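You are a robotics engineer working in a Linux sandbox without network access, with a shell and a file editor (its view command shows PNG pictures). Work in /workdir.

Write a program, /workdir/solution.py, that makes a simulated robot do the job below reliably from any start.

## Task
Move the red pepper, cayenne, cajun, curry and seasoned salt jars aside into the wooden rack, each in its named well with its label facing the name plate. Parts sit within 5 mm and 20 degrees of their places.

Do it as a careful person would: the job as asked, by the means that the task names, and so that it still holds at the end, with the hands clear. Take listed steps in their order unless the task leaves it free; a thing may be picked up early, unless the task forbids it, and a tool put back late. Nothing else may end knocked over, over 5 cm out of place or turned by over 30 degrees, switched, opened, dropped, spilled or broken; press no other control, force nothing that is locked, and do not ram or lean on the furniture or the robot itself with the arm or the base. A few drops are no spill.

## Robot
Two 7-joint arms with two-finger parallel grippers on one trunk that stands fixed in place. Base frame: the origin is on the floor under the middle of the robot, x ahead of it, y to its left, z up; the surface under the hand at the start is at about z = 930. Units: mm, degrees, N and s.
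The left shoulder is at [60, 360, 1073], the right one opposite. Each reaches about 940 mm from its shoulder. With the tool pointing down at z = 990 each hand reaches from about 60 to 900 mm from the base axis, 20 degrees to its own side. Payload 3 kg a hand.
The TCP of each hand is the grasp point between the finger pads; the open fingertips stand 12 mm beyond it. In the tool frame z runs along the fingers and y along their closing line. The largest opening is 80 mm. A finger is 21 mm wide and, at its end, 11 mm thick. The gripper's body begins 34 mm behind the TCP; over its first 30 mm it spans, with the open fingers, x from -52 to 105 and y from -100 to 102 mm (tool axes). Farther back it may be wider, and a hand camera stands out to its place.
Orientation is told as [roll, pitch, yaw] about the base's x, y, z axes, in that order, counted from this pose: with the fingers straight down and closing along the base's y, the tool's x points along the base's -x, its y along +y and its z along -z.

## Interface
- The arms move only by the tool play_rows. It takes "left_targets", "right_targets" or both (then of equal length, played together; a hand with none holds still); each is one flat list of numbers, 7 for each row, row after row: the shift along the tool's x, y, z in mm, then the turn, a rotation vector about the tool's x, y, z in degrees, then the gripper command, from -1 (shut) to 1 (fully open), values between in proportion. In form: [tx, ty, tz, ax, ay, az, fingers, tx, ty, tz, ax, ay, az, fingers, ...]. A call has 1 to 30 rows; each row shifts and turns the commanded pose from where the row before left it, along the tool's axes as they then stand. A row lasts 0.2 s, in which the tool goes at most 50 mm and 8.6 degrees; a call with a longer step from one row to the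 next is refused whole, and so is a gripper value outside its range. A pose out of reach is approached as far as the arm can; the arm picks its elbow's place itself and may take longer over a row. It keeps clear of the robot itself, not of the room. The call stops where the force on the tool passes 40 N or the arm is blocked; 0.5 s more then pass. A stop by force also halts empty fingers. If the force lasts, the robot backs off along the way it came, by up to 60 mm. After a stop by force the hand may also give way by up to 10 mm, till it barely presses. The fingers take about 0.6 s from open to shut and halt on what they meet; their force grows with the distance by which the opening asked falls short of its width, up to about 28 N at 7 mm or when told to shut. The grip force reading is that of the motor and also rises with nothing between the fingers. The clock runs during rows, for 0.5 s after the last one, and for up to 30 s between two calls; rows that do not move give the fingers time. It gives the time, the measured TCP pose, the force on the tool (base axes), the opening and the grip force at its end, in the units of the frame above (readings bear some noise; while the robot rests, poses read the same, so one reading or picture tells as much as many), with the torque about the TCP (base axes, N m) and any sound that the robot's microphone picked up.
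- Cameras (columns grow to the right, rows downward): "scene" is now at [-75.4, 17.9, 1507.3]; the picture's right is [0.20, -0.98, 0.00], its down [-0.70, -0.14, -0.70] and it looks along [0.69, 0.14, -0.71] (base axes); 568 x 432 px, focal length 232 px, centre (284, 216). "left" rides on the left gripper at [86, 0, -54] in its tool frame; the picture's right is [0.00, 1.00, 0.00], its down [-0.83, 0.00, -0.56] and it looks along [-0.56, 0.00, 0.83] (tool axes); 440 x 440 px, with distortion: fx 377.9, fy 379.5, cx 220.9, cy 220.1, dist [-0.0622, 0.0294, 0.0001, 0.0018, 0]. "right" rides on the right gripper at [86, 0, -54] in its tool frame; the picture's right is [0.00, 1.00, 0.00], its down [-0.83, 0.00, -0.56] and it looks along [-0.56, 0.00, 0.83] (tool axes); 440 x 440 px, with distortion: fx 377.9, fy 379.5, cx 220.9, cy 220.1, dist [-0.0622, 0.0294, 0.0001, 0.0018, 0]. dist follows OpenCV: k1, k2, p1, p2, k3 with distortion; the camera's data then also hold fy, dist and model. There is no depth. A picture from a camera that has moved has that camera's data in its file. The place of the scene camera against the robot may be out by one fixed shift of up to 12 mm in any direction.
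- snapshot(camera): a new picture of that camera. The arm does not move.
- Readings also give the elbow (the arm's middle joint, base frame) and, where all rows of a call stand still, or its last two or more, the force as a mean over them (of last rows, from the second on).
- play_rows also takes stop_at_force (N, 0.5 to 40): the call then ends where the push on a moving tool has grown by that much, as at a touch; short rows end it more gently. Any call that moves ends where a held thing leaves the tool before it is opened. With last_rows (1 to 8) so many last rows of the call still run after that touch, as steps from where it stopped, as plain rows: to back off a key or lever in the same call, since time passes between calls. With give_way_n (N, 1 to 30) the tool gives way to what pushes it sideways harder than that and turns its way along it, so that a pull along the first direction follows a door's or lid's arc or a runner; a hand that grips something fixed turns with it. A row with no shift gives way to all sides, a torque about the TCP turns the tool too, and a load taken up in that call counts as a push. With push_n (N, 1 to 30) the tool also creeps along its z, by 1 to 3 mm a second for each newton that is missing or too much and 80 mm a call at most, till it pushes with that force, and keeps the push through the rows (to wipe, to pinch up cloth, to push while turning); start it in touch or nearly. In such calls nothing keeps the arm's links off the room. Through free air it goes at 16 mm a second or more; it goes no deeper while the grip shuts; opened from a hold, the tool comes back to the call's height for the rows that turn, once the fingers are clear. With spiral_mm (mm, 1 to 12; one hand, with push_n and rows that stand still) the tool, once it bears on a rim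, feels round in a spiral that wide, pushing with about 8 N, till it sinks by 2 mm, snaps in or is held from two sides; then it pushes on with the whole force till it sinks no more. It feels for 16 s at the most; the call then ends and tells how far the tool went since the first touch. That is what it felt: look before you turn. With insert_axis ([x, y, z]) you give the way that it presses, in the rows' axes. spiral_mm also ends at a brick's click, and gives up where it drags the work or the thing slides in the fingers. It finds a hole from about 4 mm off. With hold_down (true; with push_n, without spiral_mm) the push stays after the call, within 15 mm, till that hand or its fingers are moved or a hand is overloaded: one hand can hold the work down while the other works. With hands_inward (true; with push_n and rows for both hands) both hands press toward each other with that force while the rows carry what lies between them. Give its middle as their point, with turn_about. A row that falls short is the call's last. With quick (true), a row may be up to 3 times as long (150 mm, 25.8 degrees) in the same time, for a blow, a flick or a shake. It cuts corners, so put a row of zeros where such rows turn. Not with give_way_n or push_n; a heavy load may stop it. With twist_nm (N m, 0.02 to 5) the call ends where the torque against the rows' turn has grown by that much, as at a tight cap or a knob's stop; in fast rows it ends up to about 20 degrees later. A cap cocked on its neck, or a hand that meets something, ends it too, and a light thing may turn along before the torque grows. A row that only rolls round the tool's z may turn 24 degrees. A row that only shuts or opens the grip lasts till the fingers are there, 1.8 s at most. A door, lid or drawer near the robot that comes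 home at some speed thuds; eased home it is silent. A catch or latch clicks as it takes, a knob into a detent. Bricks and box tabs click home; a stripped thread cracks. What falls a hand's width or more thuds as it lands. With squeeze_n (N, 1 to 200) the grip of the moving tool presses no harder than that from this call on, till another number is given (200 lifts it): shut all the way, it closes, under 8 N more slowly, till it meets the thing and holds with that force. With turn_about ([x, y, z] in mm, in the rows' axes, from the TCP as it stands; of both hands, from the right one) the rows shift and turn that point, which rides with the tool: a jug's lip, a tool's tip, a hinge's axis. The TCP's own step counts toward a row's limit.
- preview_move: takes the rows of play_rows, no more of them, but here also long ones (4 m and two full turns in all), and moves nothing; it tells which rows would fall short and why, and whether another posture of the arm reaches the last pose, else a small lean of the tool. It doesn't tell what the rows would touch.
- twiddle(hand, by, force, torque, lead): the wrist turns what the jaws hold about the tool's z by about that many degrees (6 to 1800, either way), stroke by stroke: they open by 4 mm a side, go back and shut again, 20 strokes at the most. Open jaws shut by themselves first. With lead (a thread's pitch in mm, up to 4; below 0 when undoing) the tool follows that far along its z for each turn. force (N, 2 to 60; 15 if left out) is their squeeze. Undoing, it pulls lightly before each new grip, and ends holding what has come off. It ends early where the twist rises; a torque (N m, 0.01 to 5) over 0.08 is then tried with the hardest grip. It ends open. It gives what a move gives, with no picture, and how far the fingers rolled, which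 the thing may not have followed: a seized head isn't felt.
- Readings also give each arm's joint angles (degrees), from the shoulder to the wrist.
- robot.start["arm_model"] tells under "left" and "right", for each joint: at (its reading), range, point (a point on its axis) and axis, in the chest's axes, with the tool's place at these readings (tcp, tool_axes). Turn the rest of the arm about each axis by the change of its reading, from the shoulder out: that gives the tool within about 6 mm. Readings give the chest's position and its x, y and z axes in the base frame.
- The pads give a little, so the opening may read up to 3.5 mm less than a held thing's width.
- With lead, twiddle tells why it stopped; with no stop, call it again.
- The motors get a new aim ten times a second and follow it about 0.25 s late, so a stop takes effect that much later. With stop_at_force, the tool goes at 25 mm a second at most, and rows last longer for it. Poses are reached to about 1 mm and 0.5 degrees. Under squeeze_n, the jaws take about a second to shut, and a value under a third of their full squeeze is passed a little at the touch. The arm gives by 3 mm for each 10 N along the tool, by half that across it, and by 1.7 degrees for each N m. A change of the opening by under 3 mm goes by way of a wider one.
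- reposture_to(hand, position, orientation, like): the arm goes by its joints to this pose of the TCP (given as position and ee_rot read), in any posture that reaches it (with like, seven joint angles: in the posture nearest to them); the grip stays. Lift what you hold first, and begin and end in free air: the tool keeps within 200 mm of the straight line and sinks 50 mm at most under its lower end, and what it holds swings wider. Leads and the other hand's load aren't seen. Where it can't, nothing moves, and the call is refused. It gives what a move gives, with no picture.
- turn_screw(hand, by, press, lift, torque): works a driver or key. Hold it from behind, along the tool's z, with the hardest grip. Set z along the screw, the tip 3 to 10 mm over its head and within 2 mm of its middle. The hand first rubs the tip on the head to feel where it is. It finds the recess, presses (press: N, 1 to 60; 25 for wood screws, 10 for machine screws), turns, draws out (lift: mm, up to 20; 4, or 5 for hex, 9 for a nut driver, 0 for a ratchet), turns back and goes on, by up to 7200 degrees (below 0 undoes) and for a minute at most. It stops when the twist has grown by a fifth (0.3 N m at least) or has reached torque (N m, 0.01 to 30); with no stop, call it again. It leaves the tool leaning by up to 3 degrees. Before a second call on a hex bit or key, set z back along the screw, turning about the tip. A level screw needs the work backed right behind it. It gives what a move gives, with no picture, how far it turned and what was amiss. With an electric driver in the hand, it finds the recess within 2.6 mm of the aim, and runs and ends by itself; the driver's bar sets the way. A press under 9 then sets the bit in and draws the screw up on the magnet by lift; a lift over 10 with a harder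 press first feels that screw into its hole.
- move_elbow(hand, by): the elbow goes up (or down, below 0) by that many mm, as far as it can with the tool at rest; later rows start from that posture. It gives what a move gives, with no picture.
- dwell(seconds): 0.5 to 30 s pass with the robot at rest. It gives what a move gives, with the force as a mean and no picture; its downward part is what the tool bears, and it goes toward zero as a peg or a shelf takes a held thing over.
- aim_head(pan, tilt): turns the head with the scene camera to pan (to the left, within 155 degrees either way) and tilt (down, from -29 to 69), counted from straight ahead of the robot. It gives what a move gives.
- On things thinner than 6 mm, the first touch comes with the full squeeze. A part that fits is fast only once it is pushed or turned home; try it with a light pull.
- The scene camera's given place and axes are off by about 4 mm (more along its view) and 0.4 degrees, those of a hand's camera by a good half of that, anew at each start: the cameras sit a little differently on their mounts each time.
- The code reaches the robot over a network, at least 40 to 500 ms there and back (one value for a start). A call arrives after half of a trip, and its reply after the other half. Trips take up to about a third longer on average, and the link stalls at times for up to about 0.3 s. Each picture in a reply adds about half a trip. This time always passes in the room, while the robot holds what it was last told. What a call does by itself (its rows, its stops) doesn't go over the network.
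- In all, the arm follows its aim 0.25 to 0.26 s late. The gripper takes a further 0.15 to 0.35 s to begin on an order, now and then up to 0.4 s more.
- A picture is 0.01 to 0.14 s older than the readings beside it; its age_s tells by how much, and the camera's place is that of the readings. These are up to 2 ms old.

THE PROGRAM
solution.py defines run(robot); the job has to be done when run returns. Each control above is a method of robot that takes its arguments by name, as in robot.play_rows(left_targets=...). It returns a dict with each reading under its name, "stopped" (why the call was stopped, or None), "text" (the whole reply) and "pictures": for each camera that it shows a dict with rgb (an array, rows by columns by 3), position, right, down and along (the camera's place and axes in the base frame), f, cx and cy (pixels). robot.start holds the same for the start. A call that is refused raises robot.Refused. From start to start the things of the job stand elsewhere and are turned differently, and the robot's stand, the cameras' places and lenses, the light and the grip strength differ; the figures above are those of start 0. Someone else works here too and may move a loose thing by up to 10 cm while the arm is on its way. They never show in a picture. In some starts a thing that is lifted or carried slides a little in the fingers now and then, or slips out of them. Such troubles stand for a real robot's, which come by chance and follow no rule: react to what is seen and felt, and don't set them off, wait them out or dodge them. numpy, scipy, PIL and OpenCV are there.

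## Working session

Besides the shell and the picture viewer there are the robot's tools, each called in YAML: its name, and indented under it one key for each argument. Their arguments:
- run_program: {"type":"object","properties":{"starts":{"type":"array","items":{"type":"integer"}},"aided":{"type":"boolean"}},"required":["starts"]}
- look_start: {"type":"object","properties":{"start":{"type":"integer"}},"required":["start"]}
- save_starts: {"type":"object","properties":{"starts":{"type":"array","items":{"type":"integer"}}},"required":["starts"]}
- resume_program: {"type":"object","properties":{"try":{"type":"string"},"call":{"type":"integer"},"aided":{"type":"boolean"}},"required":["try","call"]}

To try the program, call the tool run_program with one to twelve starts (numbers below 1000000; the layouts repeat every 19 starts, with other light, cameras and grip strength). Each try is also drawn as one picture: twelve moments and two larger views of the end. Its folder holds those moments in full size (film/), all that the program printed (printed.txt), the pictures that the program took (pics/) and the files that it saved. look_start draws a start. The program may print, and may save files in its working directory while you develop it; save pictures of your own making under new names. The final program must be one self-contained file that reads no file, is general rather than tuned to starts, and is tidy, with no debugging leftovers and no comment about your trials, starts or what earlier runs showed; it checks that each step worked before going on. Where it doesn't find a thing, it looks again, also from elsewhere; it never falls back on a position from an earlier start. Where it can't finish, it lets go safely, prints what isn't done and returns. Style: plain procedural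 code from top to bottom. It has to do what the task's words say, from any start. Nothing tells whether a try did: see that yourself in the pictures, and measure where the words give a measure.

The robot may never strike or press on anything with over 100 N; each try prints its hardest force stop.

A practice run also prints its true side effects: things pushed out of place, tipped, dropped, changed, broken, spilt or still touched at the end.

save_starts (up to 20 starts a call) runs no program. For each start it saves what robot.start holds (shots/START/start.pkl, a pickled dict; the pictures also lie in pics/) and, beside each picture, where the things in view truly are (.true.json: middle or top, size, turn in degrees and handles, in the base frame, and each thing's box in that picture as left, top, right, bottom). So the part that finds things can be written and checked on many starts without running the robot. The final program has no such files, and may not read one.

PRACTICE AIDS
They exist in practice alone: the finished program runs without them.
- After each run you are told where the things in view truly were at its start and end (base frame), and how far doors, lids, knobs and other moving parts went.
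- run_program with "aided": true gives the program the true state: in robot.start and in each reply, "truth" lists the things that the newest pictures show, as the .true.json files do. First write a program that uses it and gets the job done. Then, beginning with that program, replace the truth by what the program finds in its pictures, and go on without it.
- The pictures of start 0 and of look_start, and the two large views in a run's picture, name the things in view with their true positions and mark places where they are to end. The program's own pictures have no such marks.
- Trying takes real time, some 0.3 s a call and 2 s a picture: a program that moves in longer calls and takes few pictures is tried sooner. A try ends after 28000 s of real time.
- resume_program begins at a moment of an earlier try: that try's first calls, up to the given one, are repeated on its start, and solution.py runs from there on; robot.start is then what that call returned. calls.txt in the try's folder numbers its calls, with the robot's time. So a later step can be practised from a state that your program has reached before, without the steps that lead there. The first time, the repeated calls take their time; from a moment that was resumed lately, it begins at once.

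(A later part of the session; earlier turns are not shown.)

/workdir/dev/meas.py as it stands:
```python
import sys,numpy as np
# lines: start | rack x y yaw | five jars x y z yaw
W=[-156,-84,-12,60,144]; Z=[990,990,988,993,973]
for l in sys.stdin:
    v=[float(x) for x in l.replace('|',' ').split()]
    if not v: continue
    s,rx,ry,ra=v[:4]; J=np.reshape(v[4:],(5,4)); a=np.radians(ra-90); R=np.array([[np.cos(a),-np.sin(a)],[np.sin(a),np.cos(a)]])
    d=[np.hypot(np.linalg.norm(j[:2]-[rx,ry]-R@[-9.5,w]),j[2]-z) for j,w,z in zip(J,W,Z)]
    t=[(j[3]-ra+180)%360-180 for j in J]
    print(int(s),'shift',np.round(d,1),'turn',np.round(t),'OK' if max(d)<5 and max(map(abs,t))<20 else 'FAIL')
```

run_program:
  starts: [2417,58213,90377,131072,204817,333331,417006,520949,648210,777123,865432,999001]

```text
start 2417: the program ran to its end; ended at 517 s after 260 calls; force stops 0; side effects: none; picture: runs/021_start2417/film.png
truly, at the start (base frame, mm): wooden spice rack middle [425.0, 394.0, 943.0], turned 89.0 degrees; red pepper jar middle [558.0, 166.0, 982.0], turned -18.0 degrees; cayenne pepper jar middle [586.0, 315.0, 982.0], turned -144.0 degrees; cajun seasoning jar middle [581.0, -83.0, 980.0], turned -84.0 degrees; curry powder jar middle [753.0, -300.0, 985.0], turned -156.0 degrees; seasoned salt jar middle [625.0, -190.0, 965.0], turned -35.0 degrees; cajun seasoning jar lid middle [581.0, -83.0, 1027.0], turned -84.0 degrees; red pepper jar lid middle [558.0, 166.0, 1029.0], turned -18.0 degrees; seasoned salt jar cap middle [625.0, -190.0, 998.0], turned -35.0 degrees; cayenne pepper jar lid middle [586.0, 315.0, 1029.0], turned -144.0 degrees; dijon mustard bottle cap middle [728.0, -115.0, 1045.0], turned -89.0 degrees; stone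 ground mustard bottle cap middle [727.0, -190.0, 1086.0], turned -92.0 degrees; dijon mustard bottle middle [728.0, -115.0, 991.0], turned -89.0 degrees; balsamic vinegar bottle middle [786.0, 46.0, 1062.0], turned -93.0 degrees; stone ground mustard bottle middle [727.0, -190.0, 1011.0], turned -92.0 degrees; white wine vinegar bottle middle [791.0, 109.0, 1062.0], turned -85.0 degrees
truly, at the end (base frame, mm): wooden spice rack middle [425.0, 394.0, 943.0], turned 89.0 degrees; red pepper jar middle [412.0, 239.0, 990.0], turned 88.0 degrees; cayenne pepper jar middle [414.0, 311.0, 990.0], turned 88.0 degrees; cajun seasoning jar middle [415.0, 382.0, 988.0], turned 89.0 degrees; curry powder jar middle [416.0, 454.0, 993.0], turned 89.0 degrees; seasoned salt jar middle [417.0, 538.0, 973.0], turned 89.0 degrees; curry powder jar lid middle [416.0, 454.0, 1044.0], turned 89.0 degrees; seasoned salt jar cap middle [417.0, 538.0, 1006.0], turned 89.0 degrees; cajun seasoning jar lid middle [415.0, 382.0, 1035.0], turned 89.0 degrees; cayenne pepper jar lid middle [414.0, 311.0, 1037.0], turned 88.0 degrees; red pepper jar lid middle [412.0, 239.0, 1037.0], turned 88.0 degrees
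truly, parts that move: grinder head turns from 0 (shut) to 360 (open) degrees: -0 at the start, -0 to -0 on the way, -0 at the end
All five jars are in their wells.

start 58213: the program ran to its end; ended at 433 s after 236 calls; force stops 0; side effects: none; picture: runs/021_start58213/film.png
truly, at the start (base frame, mm): wooden spice rack middle [525.0, 197.0, 943.0], turned -73.0 degrees; red pepper jar middle [834.0, 133.0, 982.0], turned -93.0 degrees; cayenne pepper jar middle [740.0, 202.0, 982.0], turned -57.0 degrees; cajun seasoning jar middle [783.0, -156.0, 980.0], turned -42.0 degrees; curry powder jar middle [754.0, -252.0, 985.0], turned -154.0 degrees; seasoned salt jar middle [711.0, -46.0, 965.0], turned -165.0 degrees; seasoned salt jar cap middle [711.0, -46.0, 998.0], turned -165.0 degrees; curry powder jar lid middle [754.0, -252.0, 1036.0], turned -154.0 degrees; cajun seasoning jar lid middle [783.0, -156.0, 1027.0], turned -42.0 degrees; cayenne pepper jar lid middle [740.0, 202.0, 1029.0], turned -57.0 degrees; dijon mustard bottle cap middle [878.0, -166.0, 1045.0], turned -89.0 degrees; red pepper jar lid middle [834.0, 133.0, 1029.0], turned -93.0 degrees; dijon mustard bottle middle [878.0, -166.0, 991.0], turned -89.0 degrees; stone ground mustard bottle middle [876.0, -240.0, 1011.0], turned -92.0 degrees; balsamic vinegar bottle cap middle [936.0, -5.0, 1187.0], turned -93.0 degrees
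truly, at the end (base frame, mm): wooden spice rack middle [525.0, 197.0, 943.0], turned -73.0 degrees; red pepper jar middle [489.0, 349.0, 990.0], turned -72.0 degrees; cayenne pepper jar middle [512.0, 281.0, 990.0], turned -74.0 degrees; cajun seasoning jar middle [532.0, 211.0, 988.0], turned -72.0 degrees; curry powder jar middle [554.0, 143.0, 993.0], turned -75.0 degrees; seasoned salt jar middle [576.0, 61.0, 973.0], turned -72.0 degrees; red pepper jar lid middle [489.0, 349.0, 1037.0], turned -72.0 degrees; cayenne pepper jar lid middle [512.0, 281.0, 1037.0], turned -74.0 degrees
truly, parts that move: grinder head turns from 0 (shut) to 360 (open) degrees: -0 at the start, -0 to -0 on the way, -0 at the end
All five jars are in their wells.

start 90377: the program ran to its end; ended at 566 s after 268 calls; force stops 0; side effects: none; picture: runs/021_start90377/film.png
truly, at the start (base frame, mm): wooden spice rack middle [576.0, 320.0, 943.0], turned 82.0 degrees; red pepper jar middle [765.0, 191.0, 982.0], turned -72.0 degrees; cayenne pepper jar middle [732.0, 39.0, 982.0], turned 176.0 degrees; cajun seasoning jar middle [632.0, 59.0, 980.0], turned 85.0 degrees; curry powder jar middle [760.0, -321.0, 985.0], turned 104.0 degrees; seasoned salt jar middle [681.0, -69.0, 965.0], turned -70.0 degrees; seasoned salt jar cap middle [681.0, -69.0, 998.0], turned -70.0 degrees; cajun seasoning jar lid middle [632.0, 59.0, 1027.0], turned 85.0 degrees; stone ground mustard bottle cap middle [826.0, -140.0, 1086.0], turned -92.0 degrees; cayenne pepper jar lid middle [732.0, 39.0, 1029.0], turned 176.0 degrees; curry powder jar lid middle [760.0, -321.0, 1036.0], turned 104.0 degrees; dijon mustard bottle cap middle [828.0, -66.0, 1045.0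], turned -89.0 degrees; stone ground mustard bottle middle [826.0, -140.0, 1011.0], turned -92.0 degrees; dijon mustard bottle middle [828.0, -66.0, 991.0], turned -89.0 degrees; red pepper jar lid middle [765.0, 191.0, 1029.0], turned -72.0 degrees; balsamic vinegar bottle cap middle [887.0, 95.0, 1187.0], turned -93.0 degrees
truly, at the end (base frame, mm): wooden spice rack middle [576.0, 320.0, 943.0], turned 82.0 degrees; red pepper jar middle [544.0, 166.0, 990.0], turned 83.0 degrees; cayenne pepper jar middle [554.0, 238.0, 990.0], turned 82.0 degrees; cajun seasoning jar middle [565.0, 309.0, 988.0], turned 82.0 degrees; curry powder jar middle [575.0, 381.0, 993.0], turned 83.0 degrees; seasoned salt jar middle [586.0, 463.0, 973.0], turned 82.0 degrees; curry powder jar lid middle [575.0, 381.0, 1044.0], turned 83.0 degrees; seasoned salt jar cap middle [586.0, 463.0, 1006.0], turned 82.0 degrees; cajun seasoning jar lid middle [565.0, 309.0, 1035.0], turned 82.0 degrees
truly, parts that move: grinder head turns from 0 (shut) to 360 (open) degrees: -0 at the start, -0 to -0 on the way, -0 at the end
curry: the curry jar is no longer in the fingers
All five jars are in their wells.

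start 131072: the program ran to its end; ended at 415 s after 215 calls; force stops 0; side effects: none; picture: runs/021_start131072/film.png
truly, at the start (base frame, mm): wooden spice rack middle [448.0, 356.0, 943.0], turned 98.0 degrees; red pepper jar middle [552.0, 62.0, 982.0], turned -151.0 degrees; cayenne pepper jar middle [690.0, 245.0, 982.0], turned 161.0 degrees; cajun seasoning jar middle [715.0, 80.0, 980.0], turned -112.0 degrees; curry powder jar middle [673.0, -306.0, 985.0], turned 133.0 degrees; seasoned salt jar middle [562.0, -103.0, 965.0], turned 126.0 degrees; red pepper jar lid middle [552.0, 62.0, 1029.0], turned -151.0 degrees; seasoned salt jar cap middle [562.0, -103.0, 998.0], turned 126.0 degrees; cajun seasoning jar lid middle [715.0, 80.0, 1027.0], turned -112.0 degrees; dijon mustard bottle cap middle [778.0, -165.0, 1045.0], turned -89.0 degrees; stone ground mustard bottle cap middle [777.0, -240.0, 1086.0], turned -92.0 degrees; balsamic vinegar bottle middle [836.0, -4.0, 1062.0], turned -93.0 degrees; dijon mustard bottle middle [778.0, -165.0, 991.0], turned -89.0 degrees; curry powder jar lid middle [673.0, -306.0, 1036.0], turned 133.0 degrees; white wine vinegar bottle middle [841.0, 59.0, 1062.0], turned -85.0 degrees; stone ground mustard bottle middle [777.0, -240.0, 1011.0], turned -92.0 degrees
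truly, at the end (base frame, mm): wooden spice rack middle [448.0, 356.0, 943.0], turned 98.0 degrees; red pepper jar middle [456.0, 201.0, 990.0], turned 98.0 degrees; cayenne pepper jar middle [448.0, 271.0, 990.0], turned 97.0 degrees; cajun seasoning jar middle [438.0, 342.0, 988.0], turned 98.0 degrees; curry powder jar middle [432.0, 414.0, 993.0], turned 95.0 degrees; seasoned salt jar middle [419.0, 498.0, 973.0], turned 97.0 degrees; curry powder jar lid middle [432.0, 414.0, 1044.0], turned 95.0 degrees; seasoned salt jar cap middle [419.0, 498.0, 1006.0], turned 97.0 degrees; cajun seasoning jar lid middle [438.0, 342.0, 1035.0], turned 98.0 degrees; cayenne pepper jar lid middle [448.0, 271.0, 1037.0], turned 97.0 degrees
truly, parts that move: grinder head turns from 0 (shut) to 360 (open) degrees: -0 at the start, -0 to -0 on the way, -0 at the end
All five jars are in their wells.

start 204817: the program ran to its end; ended at 620 s after 274 calls; force stops 0; side effects: none; picture: runs/021_start204817/film.png
truly, at the start (base frame, mm): wooden spice rack middle [525.0, 197.0, 943.0], turned -73.0 degrees; red pepper jar middle [834.0, 133.0, 982.0], turned -93.0 degrees; cayenne pepper jar middle [740.0, 202.0, 982.0], turned -57.0 degrees; cajun seasoning jar middle [783.0, -156.0, 980.0], turned -42.0 degrees; curry powder jar middle [754.0, -252.0, 985.0], turned -154.0 degrees; seasoned salt jar middle [711.0, -46.0, 965.0], turned -165.0 degrees; curry powder jar lid middle [754.0, -252.0, 1036.0], turned -154.0 degrees; seasoned salt jar cap middle [711.0, -46.0, 998.0], turned -165.0 degrees; cajun seasoning jar lid middle [783.0, -156.0, 1027.0], turned -42.0 degrees; cayenne pepper jar lid middle [740.0, 202.0, 1029.0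], turned -57.0 degrees; dijon mustard bottle cap middle [878.0, -166.0, 1045.0], turned -89.0 degrees; stone ground mustard bottle middle [876.0, -240.0, 1011.0], turned -92.0 degrees; dijon mustard bottle middle [878.0, -166.0, 991.0], turned -89.0 degrees
truly, at the end (base frame, mm): wooden spice rack middle [525.0, 197.0, 943.0], turned -73.0 degrees; red pepper jar middle [487.0, 348.0, 990.0], turned -72.0 degrees; cayenne pepper jar middle [511.0, 280.0, 990.0], turned -73.0 degrees; cajun seasoning jar middle [531.0, 212.0, 988.0], turned -72.0 degrees; curry powder jar middle [553.0, 143.0, 993.0], turned -74.0 degrees; seasoned salt jar middle [578.0, 62.0, 973.0], turned -73.0 degrees; red pepper jar lid middle [487.0, 348.0, 1037.0], turned -72.0 degrees; cayenne pepper jar lid middle [511.0, 280.0, 1037.0], turned -73.0 degrees
truly, parts that move: grinder head turns from 0 (shut) to 360 (open) degrees: -0 at the start, -0 to -0 on the way, -0 at the end
cajun: the cajun jar is no longer in the fingers
seasoned salt: the seasoned salt jar is no longer in the fingers
All five jars are in their wells.

start 333331: the program ran to its end; ended at 418 s after 227 calls; force stops 0; side effects: none; picture: runs/021_start333331/film.png
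truly, at the start (base frame, mm): wooden spice rack middle [500.0, 249.0, 943.0], turned -105.0 degrees; red pepper jar middle [789.0, 35.0, 982.0], turned 152.0 degrees; cayenne pepper jar middle [787.0, 265.0, 982.0], turned -162.0 degrees; cajun seasoning jar middle [781.0, -352.0, 980.0], turned 169.0 degrees; curry powder jar middle [661.0, -5.0, 985.0], turned -23.0 degrees; seasoned salt jar middle [677.0, 153.0, 965.0], turned -63.0 degrees; curry powder jar lid middle [661.0, -5.0, 1036.0], turned -23.0 degrees; red pepper jar lid middle [789.0, 35.0, 1029.0], turned 152.0 degrees; seasoned salt jar cap middle [677.0, 153.0, 998.0], turned -63.0 degrees; dijon mustard bottle cap middle [878.0, -165.0, 1045.0], turned -89.0 degrees; stone ground mustard bottle cap middle [877.0, -240.0, 1086.0], turned -92.0 degrees; cajun seasoning jar lid middle [781.0, -352.0, 1027.0], turned 169.0 degrees; white wine vinegar bottle cap middle [941.0, 59.0, 1188.0], turned -85.0 degrees; dijon mustard bottle middle [878.0, -165.0, 991.0], turned -89.0 degrees; stone ground mustard bottle middle [877.0, -240.0, 1011.0], turned -92.0 degrees; balsamic vinegar bottle middle [936.0, -4.0, 1062.0], turned -93.0 degrees
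truly, at the end (base frame, mm): wooden spice rack middle [500.0, 249.0, 943.0], turned -105.0 degrees; red pepper jar middle [552.0, 397.0, 990.0], turned -106.0 degrees; cayenne pepper jar middle [532.0, 328.0, 990.0], turned -105.0 degrees; cajun seasoning jar middle [512.0, 258.0, 988.0], turned -105.0 degrees; curry powder jar middle [495.0, 189.0, 993.0], turned -105.0 degrees; seasoned salt jar middle [472.0, 107.0, 973.0], turned -105.0 degrees; red pepper jar lid middle [552.0, 397.0, 1037.0], turned -106.0 degrees; cayenne pepper jar lid middle [532.0, 328.0, 1037.0], turned -105.0 degrees; cajun seasoning jar lid middle [512.0, 258.0, 1035.0], turned -105.0 degrees
truly, parts that move: grinder head turns from 0 (shut) to 360 (open) degrees: -0 at the start, -0 to -0 on the way, -0 at the end
All five jars are in their wells.

start 417006: the program ran to its end; ended at 491 s after 252 calls; force stops 0; side effects: none; picture: runs/021_start417006/film.png
truly, at the start (base frame, mm): wooden spice rack middle [576.0, 320.0, 943.0], turned 82.0 degrees; red pepper jar middle [765.0, 191.0, 982.0], turned -72.0 degrees; cayenne pepper jar middle [732.0, 39.0, 982.0], turned 176.0 degrees; cajun seasoning jar middle [632.0, 59.0, 980.0], turned 85.0 degrees; curry powder jar middle [760.0, -321.0, 985.0], turned 104.0 degrees; seasoned salt jar middle [681.0, -69.0, 965.0], turned -70.0 degrees; cajun seasoning jar lid middle [632.0, 59.0, 1027.0], turned 85.0 degrees; seasoned salt jar cap middle [681.0, -69.0, 998.0], turned -70.0 degrees; red pepper jar lid middle [765.0, 191.0, 1029.0], turned -72.0 degrees; cayenne pepper jar lid middle [732.0, 39.0, 1029.0], turned 176.0 degrees; stone ground mustard bottle cap middle [826.0, -140.0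, 1086.0], turned -92.0 degrees; dijon mustard bottle cap middle [828.0, -66.0, 1045.0], turned -89.0 degrees; white wine vinegar bottle cap middle [891.0, 159.0, 1188.0], turned -85.0 degrees; curry powder jar lid middle [760.0, -321.0, 1036.0], turned 104.0 degrees; balsamic vinegar bottle cap middle [887.0, 95.0, 1187.0], turned -93.0 degrees; stone ground mustard bottle middle [826.0, -140.0, 1011.0], turned -92.0 degrees
truly, at the end (base frame, mm): wooden spice rack middle [576.0, 320.0, 943.0], turned 82.0 degrees; red pepper jar middle [545.0, 166.0, 990.0], turned 84.0 degrees; cayenne pepper jar middle [554.0, 238.0, 990.0], turned 82.0 degrees; cajun seasoning jar middle [564.0, 309.0, 988.0], turned 82.0 degrees; curry powder jar middle [575.0, 382.0, 993.0], turned 84.0 degrees; seasoned salt jar middle [585.0, 464.0, 973.0], turned 82.0 degrees; curry powder jar lid middle [575.0, 382.0, 1044.0], turned 84.0 degrees; seasoned salt jar cap middle [585.0, 464.0, 1006.0], turned 82.0 degrees; cajun seasoning jar lid middle [564.0, 309.0, 1035.0], turned 82.0 degrees
truly, parts that move: grinder head turns from 0 (shut) to 360 (open) degrees: -0 at the start, -0 to -0 on the way, -0 at the end
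All five jars are in their wells.

start 520949: the program ran to its end; ended at 563 s after 266 calls; force stops 0; side effects: none; picture: runs/021_start520949/film.png
truly, at the start (base frame, mm): wooden spice rack middle [416.0, 146.0, 943.0], turned 93.0 degrees; red pepper jar middle [586.0, -100.0, 982.0], turned 144.0 degrees; cayenne pepper jar middle [537.0, 43.0, 982.0], turned 131.0 degrees; cajun seasoning jar middle [642.0, 165.0, 980.0], turned 175.0 degrees; curry powder jar middle [699.0, -168.0, 985.0], turned -114.0 degrees; seasoned salt jar middle [676.0, -319.0, 965.0], turned 159.0 degrees; curry powder jar lid middle [699.0, -168.0, 1036.0], turned -114.0 degrees; stone ground mustard bottle cap middle [776.0, -240.0, 1086.0], turned -92.0 degrees; red pepper jar lid middle [586.0, -100.0, 1029.0], turned 144.0 degrees; dijon mustard bottle cap middle [778.0, -166.0, 1045.0], turned -89.0 degrees; cajun seasoning jar lid middle [642.0, 165.0, 1027.0], turned 175.0 degrees; balsamic vinegar bottle cap middle [836.0, -5.0, 1187.0], turned -93.0 degrees; seasoned salt jar cap middle [676.0, -319.0, 998.0], turned 159.0 degrees; stone ground mustard bottle middle [776.0, -240.0, 1011.0], turned -92.0 degrees; dijon mustard bottle middle [778.0, -166.0, 991.0], turned -89.0 degrees; cayenne pepper jar lid middle [537.0, 43.0, 1029.0], turned 131.0 degrees
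truly, at the end (base frame, mm): wooden spice rack middle [416.0, 146.0, 943.0], turned 93.0 degrees; red pepper jar middle [415.0, -10.0, 990.0], turned 92.0 degrees; cayenne pepper jar middle [410.0, 61.0, 990.0], turned 95.0 degrees; cajun seasoning jar middle [409.0, 133.0, 988.0], turned 93.0 degrees; curry powder jar middle [402.0, 205.0, 993.0], turned 95.0 degrees; seasoned salt jar middle [399.0, 289.0, 973.0], turned 93.0 degrees; seasoned salt jar cap middle [399.0, 289.0, 1006.0], turned 93.0 degrees; curry powder jar lid middle [402.0, 205.0, 1044.0], turned 95.0 degrees
truly, parts that move: grinder head turns from 0 (shut) to 360 (open) degrees: -0 at the start, -0 to -0 on the way, -0 at the end
seasoned salt: the seasoned salt jar is no longer in the fingers
seasoned salt: the seasoned salt jar is no longer in the fingers
All five jars are in their wells.

start 648210: the program ran to its end; ended at 462 s after 236 calls; force stops 0; side effects: none; picture: runs/021_start648210/film.png
truly, at the start (base frame, mm): wooden spice rack middle [526.0, 362.0, 943.0], turned -55.0 degrees; red pepper jar middle [699.0, -57.0, 982.0], turned 45.0 degrees; cayenne pepper jar middle [738.0, 45.0, 982.0], turned -79.0 degrees; cajun seasoning jar middle [580.0, 121.0, 980.0], turned 101.0 degrees; curry powder jar middle [584.0, -93.0, 985.0], turned 126.0 degrees; seasoned salt jar middle [384.0, 46.0, 965.0], turned -105.0 degrees; curry powder jar lid middle [584.0, -93.0, 1036.0], turned 126.0 degrees; red pepper jar lid middle [699.0, -57.0, 1029.0], turned 45.0 degrees; cajun seasoning jar lid middle [580.0, 121.0, 1027.0], turned 101.0 degrees; cayenne pepper jar lid middle [738.0, 45.0, 1029.0], turned -79.0 degrees; dijon mustard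 bottle cap middle [778.0, -116.0, 1045.0], turned -89.0 degrees; white wine vinegar bottle cap middle [841.0, 109.0, 1188.0], turned -85.0 degrees; seasoned salt jar cap middle [384.0, 46.0, 998.0], turned -105.0 degrees; stone ground mustard bottle cap middle [776.0, -190.0, 1086.0], turned -92.0 degrees; balsamic vinegar bottle middle [836.0, 45.0, 1062.0], turned -93.0 degrees; dijon mustard bottle middle [778.0, -116.0, 991.0], turned -89.0 degrees
truly, at the end (base frame, mm): wooden spice rack middle [526.0, 362.0, 943.0], turned -55.0 degrees; red pepper jar middle [445.0, 494.0, 990.0], turned -55.0 degrees; cayenne pepper jar middle [486.0, 436.0, 990.0], turned -55.0 degrees; cajun seasoning jar middle [528.0, 377.0, 988.0], turned -56.0 degrees; curry powder jar middle [568.0, 319.0, 993.0], turned -56.0 degrees; seasoned salt jar middle [618.0, 249.0, 973.0], turned -55.0 degrees; red pepper jar lid middle [445.0, 494.0, 1037.0], turned -55.0 degrees; cayenne pepper jar lid middle [486.0, 436.0, 1037.0], turned -55.0 degrees; cajun seasoning jar lid middle [528.0, 377.0, 1035.0], turned -56.0 degrees; curry powder jar lid middle [568.0, 319.0, 1044.0], turned -56.0 degrees
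All five jars are in their wells.

start 777123: the program ran to its end; ended at 539 s after 265 calls; force stops 0; side effects: none; picture: runs/021_start777123/film.png
truly, at the start (base frame, mm): wooden spice rack middle [425.0, 394.0, 943.0], turned 89.0 degrees; red pepper jar middle [558.0, 166.0, 982.0], turned -18.0 degrees; cayenne pepper jar middle [586.0, 315.0, 982.0], turned -144.0 degrees; cajun seasoning jar middle [581.0, -83.0, 980.0], turned -84.0 degrees; curry powder jar middle [753.0, -300.0, 985.0], turned -156.0 degrees; seasoned salt jar middle [625.0, -190.0, 965.0], turned -35.0 degrees; cajun seasoning jar lid middle [581.0, -83.0, 1027.0], turned -84.0 degrees; cayenne pepper jar lid middle [586.0, 315.0, 1029.0], turned -144.0 degrees; red pepper jar lid middle [558.0, 166.0, 1029.0], turned -18.0 degrees; balsamic vinegar bottle cap middle [786.0, 46.0, 1187.0], turned -93.0 degrees; white wine vinegar bottle cap middle [791.0, 109.0, 1188.0], turned -85.0 degrees; dijon mustard bottle cap middle [728.0, -115.0, 1045.0], turned -89.0 degrees; stone ground mustard bottle cap middle [727.0, -190.0, 1086.0], turned -92.0 degrees; seasoned salt jar cap middle [625.0, -190.0, 998.0], turned -35.0 degrees; balsamic vinegar bottle middle [786.0, 46.0, 1062.0], turned -93.0 degrees; dijon mustard bottle middle [728.0, -115.0, 991.0], turned -89.0 degrees
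truly, at the end (base frame, mm): wooden spice rack middle [425.0, 394.0, 943.0], turned 89.0 degrees; red pepper jar middle [414.0, 239.0, 990.0], turned 89.0 degrees; cayenne pepper jar middle [414.0, 310.0, 990.0], turned 88.0 degrees; cajun seasoning jar middle [416.0, 383.0, 988.0], turned 89.0 degrees; curry powder jar middle [415.0, 455.0, 993.0], turned 92.0 degrees; seasoned salt jar middle [418.0, 539.0, 973.0], turned 89.0 degrees; curry powder jar lid middle [415.0, 455.0, 1044.0], turned 92.0 degrees; seasoned salt jar cap middle [418.0, 539.0, 1006.0], turned 89.0 degrees; cajun seasoning jar lid middle [416.0, 383.0, 1035.0], turned 89.0 degrees; cayenne pepper jar lid middle [414.0, 310.0, 1037.0], turned 88.0 degrees; red pepper jar lid middle [414.0, 239.0, 1037.0], turned 89.0 degrees
truly, parts that move: grinder head turns from 0 (shut) to 360 (open) degrees: -0 at the start, -0 to -0 on the way, -0 at the end
All five jars are in their wells.

start 865432: the program ran to its end; ended at 571 s after 256 calls; force stops 0; side effects: none; picture: runs/021_start865432/film.png
truly, at the start (base frame, mm): wooden spice rack middle [479.0, 318.0, 943.0], turned 47.0 degrees; red pepper jar middle [687.0, -263.0, 982.0], turned -37.0 degrees; cayenne pepper jar middle [652.0, 45.0, 982.0], turned 44.0 degrees; cajun seasoning jar middle [833.0, -453.0, 980.0], turned -87.0 degrees; curry powder jar middle [737.0, -389.0, 985.0], turned 165.0 degrees; seasoned salt jar middle [452.0, -40.0, 965.0], turned -46.0 degrees; red pepper jar lid middle [687.0, -263.0, 1029.0], turned -37.0 degrees; stone ground mustard bottle cap middle [776.0, -290.0, 1086.0], turned -92.0 degrees; dijon mustard bottle cap middle [778.0, -216.0, 1045.0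], turned -89.0 degrees; balsamic vinegar bottle cap middle [836.0, -55.0, 1187.0], turned -93.0 degrees; curry powder jar lid middle [737.0, -389.0, 1036.0], turned 165.0 degrees; seasoned salt jar cap middle [452.0, -40.0, 998.0], turned -46.0 degrees; stone ground mustard bottle middle [776.0, -290.0, 1011.0], turned -92.0 degrees; dijon mustard bottle middle [778.0, -216.0, 991.0], turned -89.0 degrees; white wine vinegar bottle cap middle [841.0, 9.0, 1188.0], turned -85.0 degrees; cayenne pepper jar lid middle [652.0, 45.0, 1029.0], turned 44.0 degrees
truly, at the end (base frame, mm): wooden spice rack middle [479.0, 318.0, 943.0], turned 47.0 degrees; red pepper jar middle [364.0, 209.0, 990.0], turned 47.0 degrees; cayenne pepper jar middle [415.0, 265.0, 990.0], turned 47.0 degrees; cajun seasoning jar middle [463.0, 317.0, 988.0], turned 47.0 degrees; curry powder jar middle [511.0, 368.0, 993.0], turned 49.0 degrees; seasoned salt jar middle [571.0, 430.0, 973.0], turned 48.0 degrees; curry powder jar lid middle [511.0, 368.0, 1044.0], turned 49.0 degrees; cajun seasoning jar lid middle [463.0, 317.0, 1035.0], turned 47.0 degrees; seasoned salt jar cap middle [571.0, 430.0, 1006.0], turned 48.0 degrees; cayenne pepper jar lid middle [415.0, 265.0, 1037.0], turned 47.0 degrees; red pepper jar lid middle [364.0, 209.0, 1037.0], turned 47.0 degrees
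truly, parts that move: grinder head turns from 0 (shut) to 360 (open) degrees: -0 at the start, -0 to -0 on the way, -0 at the end
All five jars are in their wells.

start 999001: the program ran to its end; ended at 549 s after 261 calls; force stops 0; side effects: none; picture: runs/021_start999001/film.png
truly, at the start (base frame, mm): wooden spice rack middle [370.0, 195.0, 943.0], turned 73.0 degrees; red pepper jar middle [530.0, 147.0, 982.0], turned 158.0 degrees; cayenne pepper jar middle [572.0, 315.0, 982.0], turned -66.0 degrees; cajun seasoning jar middle [653.0, 139.0, 980.0], turned 55.0 degrees; curry powder jar middle [686.0, -2.0, 985.0], turned 88.0 degrees; seasoned salt jar middle [623.0, -119.0, 965.0], turned -75.0 degrees; cayenne pepper jar lid middle [572.0, 315.0, 1029.0], turned -66.0 degrees; red pepper jar lid middle [530.0, 147.0, 1029.0], turned 158.0 degrees; curry powder jar lid middle [686.0, -2.0, 1036.0], turned 88.0 degrees; balsamic vinegar bottle cap middle [786.0, 46.0, 1187.0], turned -93.0 degrees; seasoned salt jar cap middle [623.0, -119.0, 998.0], turned -75.0 degrees; cajun seasoning jar lid middle [653.0, 139.0, 1027.0], turned 55.0 degrees; white wine vinegar bottle cap middle [791.0, 109.0, 1188.0], turned -85.0 degrees; dijon mustard bottle cap middle [728.0, -115.0, 1045.0], turned -89.0 degrees; stone ground mustard bottle cap middle [727.0, -190.0, 1086.0], turned -92.0 degrees; balsamic vinegar bottle middle [786.0, 46.0, 1062.0], turned -93.0 degrees
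truly, at the end (base frame, mm): wooden spice rack middle [370.0, 195.0, 943.0], turned 73.0 degrees; red pepper jar middle [315.0, 48.0, 990.0], turned 70.0 degrees; cayenne pepper jar middle [336.0, 117.0, 990.0], turned 72.0 degrees; cajun seasoning jar middle [356.0, 186.0, 988.0], turned 73.0 degrees; curry powder jar middle [378.0, 254.0, 993.0], turned 71.0 degrees; seasoned salt jar middle [403.0, 335.0, 973.0], turned 73.0 degrees; seasoned salt jar cap middle [403.0, 335.0, 1006.0], turned 73.0 degrees; curry powder jar lid middle [378.0, 254.0, 1044.0], turned 71.0 degrees
truly, parts that move: grinder head turns from 0 (shut) to 360 (open) degrees: -0 at the start, -0 to -0 on the way, -0 at the end
cayenne: the cayenne jar is no longer in the fingers
All five jars are in their wells.
```

```bash
cd /workdir && python3 dev/meas.py <<'E'
2417 425 394 89 412 239 990 88 414 311 990 88 415 382 988 89 416 454 993 89 417 538 973 89
58213 525 197 -73 489 349 990 -72 512 281 990 -74 532 211 988 -72 554 143 993 -75 576 61 973 -72
90377 576 320 82 544 166 990 83 554 238 990 82 565 309 988 82 575 381 993 83 586 463 973 82
131072 448 356 98 456 201 990 98 448 271 990 97 438 342 988 98 432 414 993 95 419 498 973 97
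204817 525 197 -73 487 348 990 -72 511 280 990 -73 531 212 988 -72 553 143 993 -74 578 62 973 -73
333331 500 249 -105 552 397 990 -106 532 328 990 -105 512 258 988 -105 495 189 993 -105 472 107 973 -105
417006 576 320 82 545 166 990 84 554 238 990 82 564 309 988 82 575 382 993 84 585 464 973 82
520949 416 146 93 415 -10 990 92 410 61 990 95 409 133 988 93 402 205 993 95 399 289 973 93
648210 526 362 -55 445 494 990 -55 486 436 990 -55 528 377 988 -56 568 319 993 -56 618 249 973 -55
777123 425 394 89 414 239 990 89 414 310 990 88 416 383 988 89 415 455 993 92 418 539 973 89
865432 479 318 47 364 209 990 47 415 265 990 47 463 317 988 47 511 368 993 49 571 430 973 48
999001 370 195 73 315 48 990 70 336 117 990 72 356 186 988 73 378 254 993 71 403 335 973 73
E
echo; grep -c "no longer" runs/018_*/printed.txt runs/019_*/printed.txt runs/021_*/printed.txt | grep -v ':0'; cat runs/018_*/printed.txt runs/019_*/printed.txt runs/021_*/printed.txt | sort | uniq -c
grep -h -i -E 'thud|sound|left the tool' runs/018_*/calls.txt runs/019_*/calls.txt runs/021_*/calls.txt | cut -c1-200 | head -20; head -3 runs/021_start520949/calls.txt | cut -c1-200
for r in runs/018_* runs/019_* runs/021_*; do cmp -s $r/solution.py solution.py || echo differs $r; done
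```

```text
2417 shift [1.1 0.8 0.3 0.6 1. ] turn [-1. -1.  0.  0.  0.] OK
58213 shift [0.5 2.6 1.4 2.4 1.1] turn [ 1. -1.  1. -2.  1.] OK
90377 shift [1.2 0.9 0.4 0.3 1.1] turn [1. 0. 0. 1. 0.] OK
131072 shift [4.4 2.3 2.4 1.8 0.9] turn [ 0. -1.  0. -3. -1.] OK
204817 shift [1.8 1.5 0.9 1.5 1.8] turn [ 1.  0.  1. -1.  0.] OK
333331 shift [2.5 1.1 0.3 1.4 0.5] turn [-1.  0.  0.  0.  0.] OK
417006 shift [0.8 0.9 1.  1.3 1.6] turn [2. 0. 0. 2. 0.] OK
520949 shift [0.4 1.1 1.9 1.4 0.3] turn [-1.  2.  0.  2.  0.] OK
648210 shift [1.4 0.5 1.1 0.7 1.7] turn [ 0.  0. -1. -1.  0.] OK
777123 shift [1.5 0.2 1.1 1.8 0.9] turn [ 0. -1.  0.  3.  0.] OK
865432 shift [2.2 2.  1.6 2.  0.8] turn [0. 0. 0. 2. 1.] OK
999001 shift [0.7 0.6 1.4 1.2 0.5] turn [-3. -1.  0. -2.  0.] OK

runs/018_start108/printed.txt:2
runs/019_start117/printed.txt:1
runs/019_start118/printed.txt:1
runs/021_start204817/printed.txt:2
runs/021_start520949/printed.txt:2
runs/021_start90377/printed.txt:1
runs/021_start999001/printed.txt:1
     31 All five jars are in their wells.
      3 cajun: the cajun jar is no longer in the fingers
      2 cayenne: the cayenne jar is no longer in the fingers
      1 curry: the curry jar is no longer in the fingers
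      4 seasoned salt: the seasoned salt jar is no longer in the fingers
1 1.8 s play_rows
2 5.5 s play_rows
3 7.6 s play_rows
```

View /workdir/runs/021_start520949/film.png

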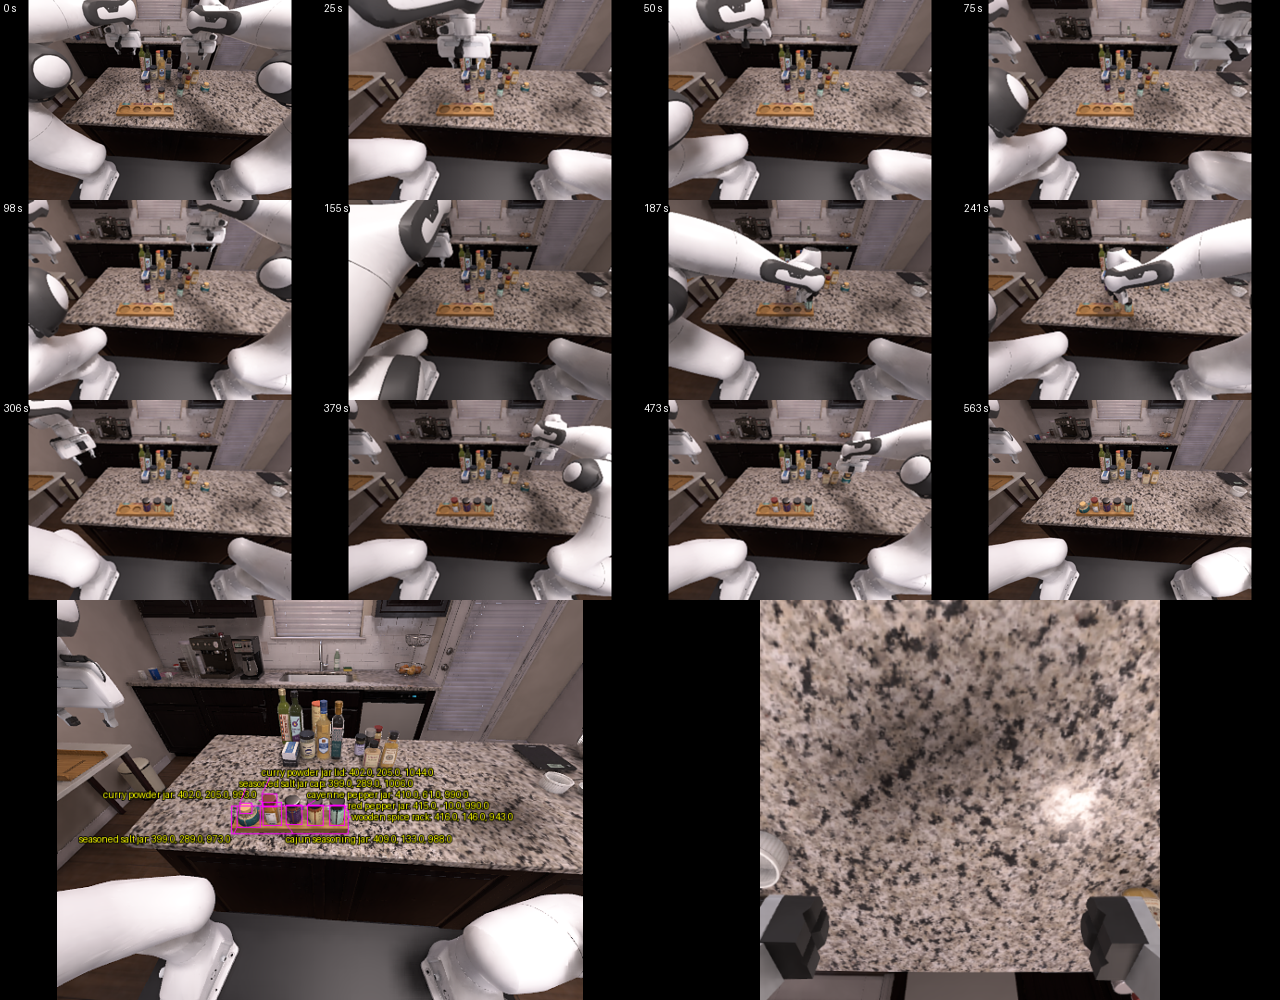

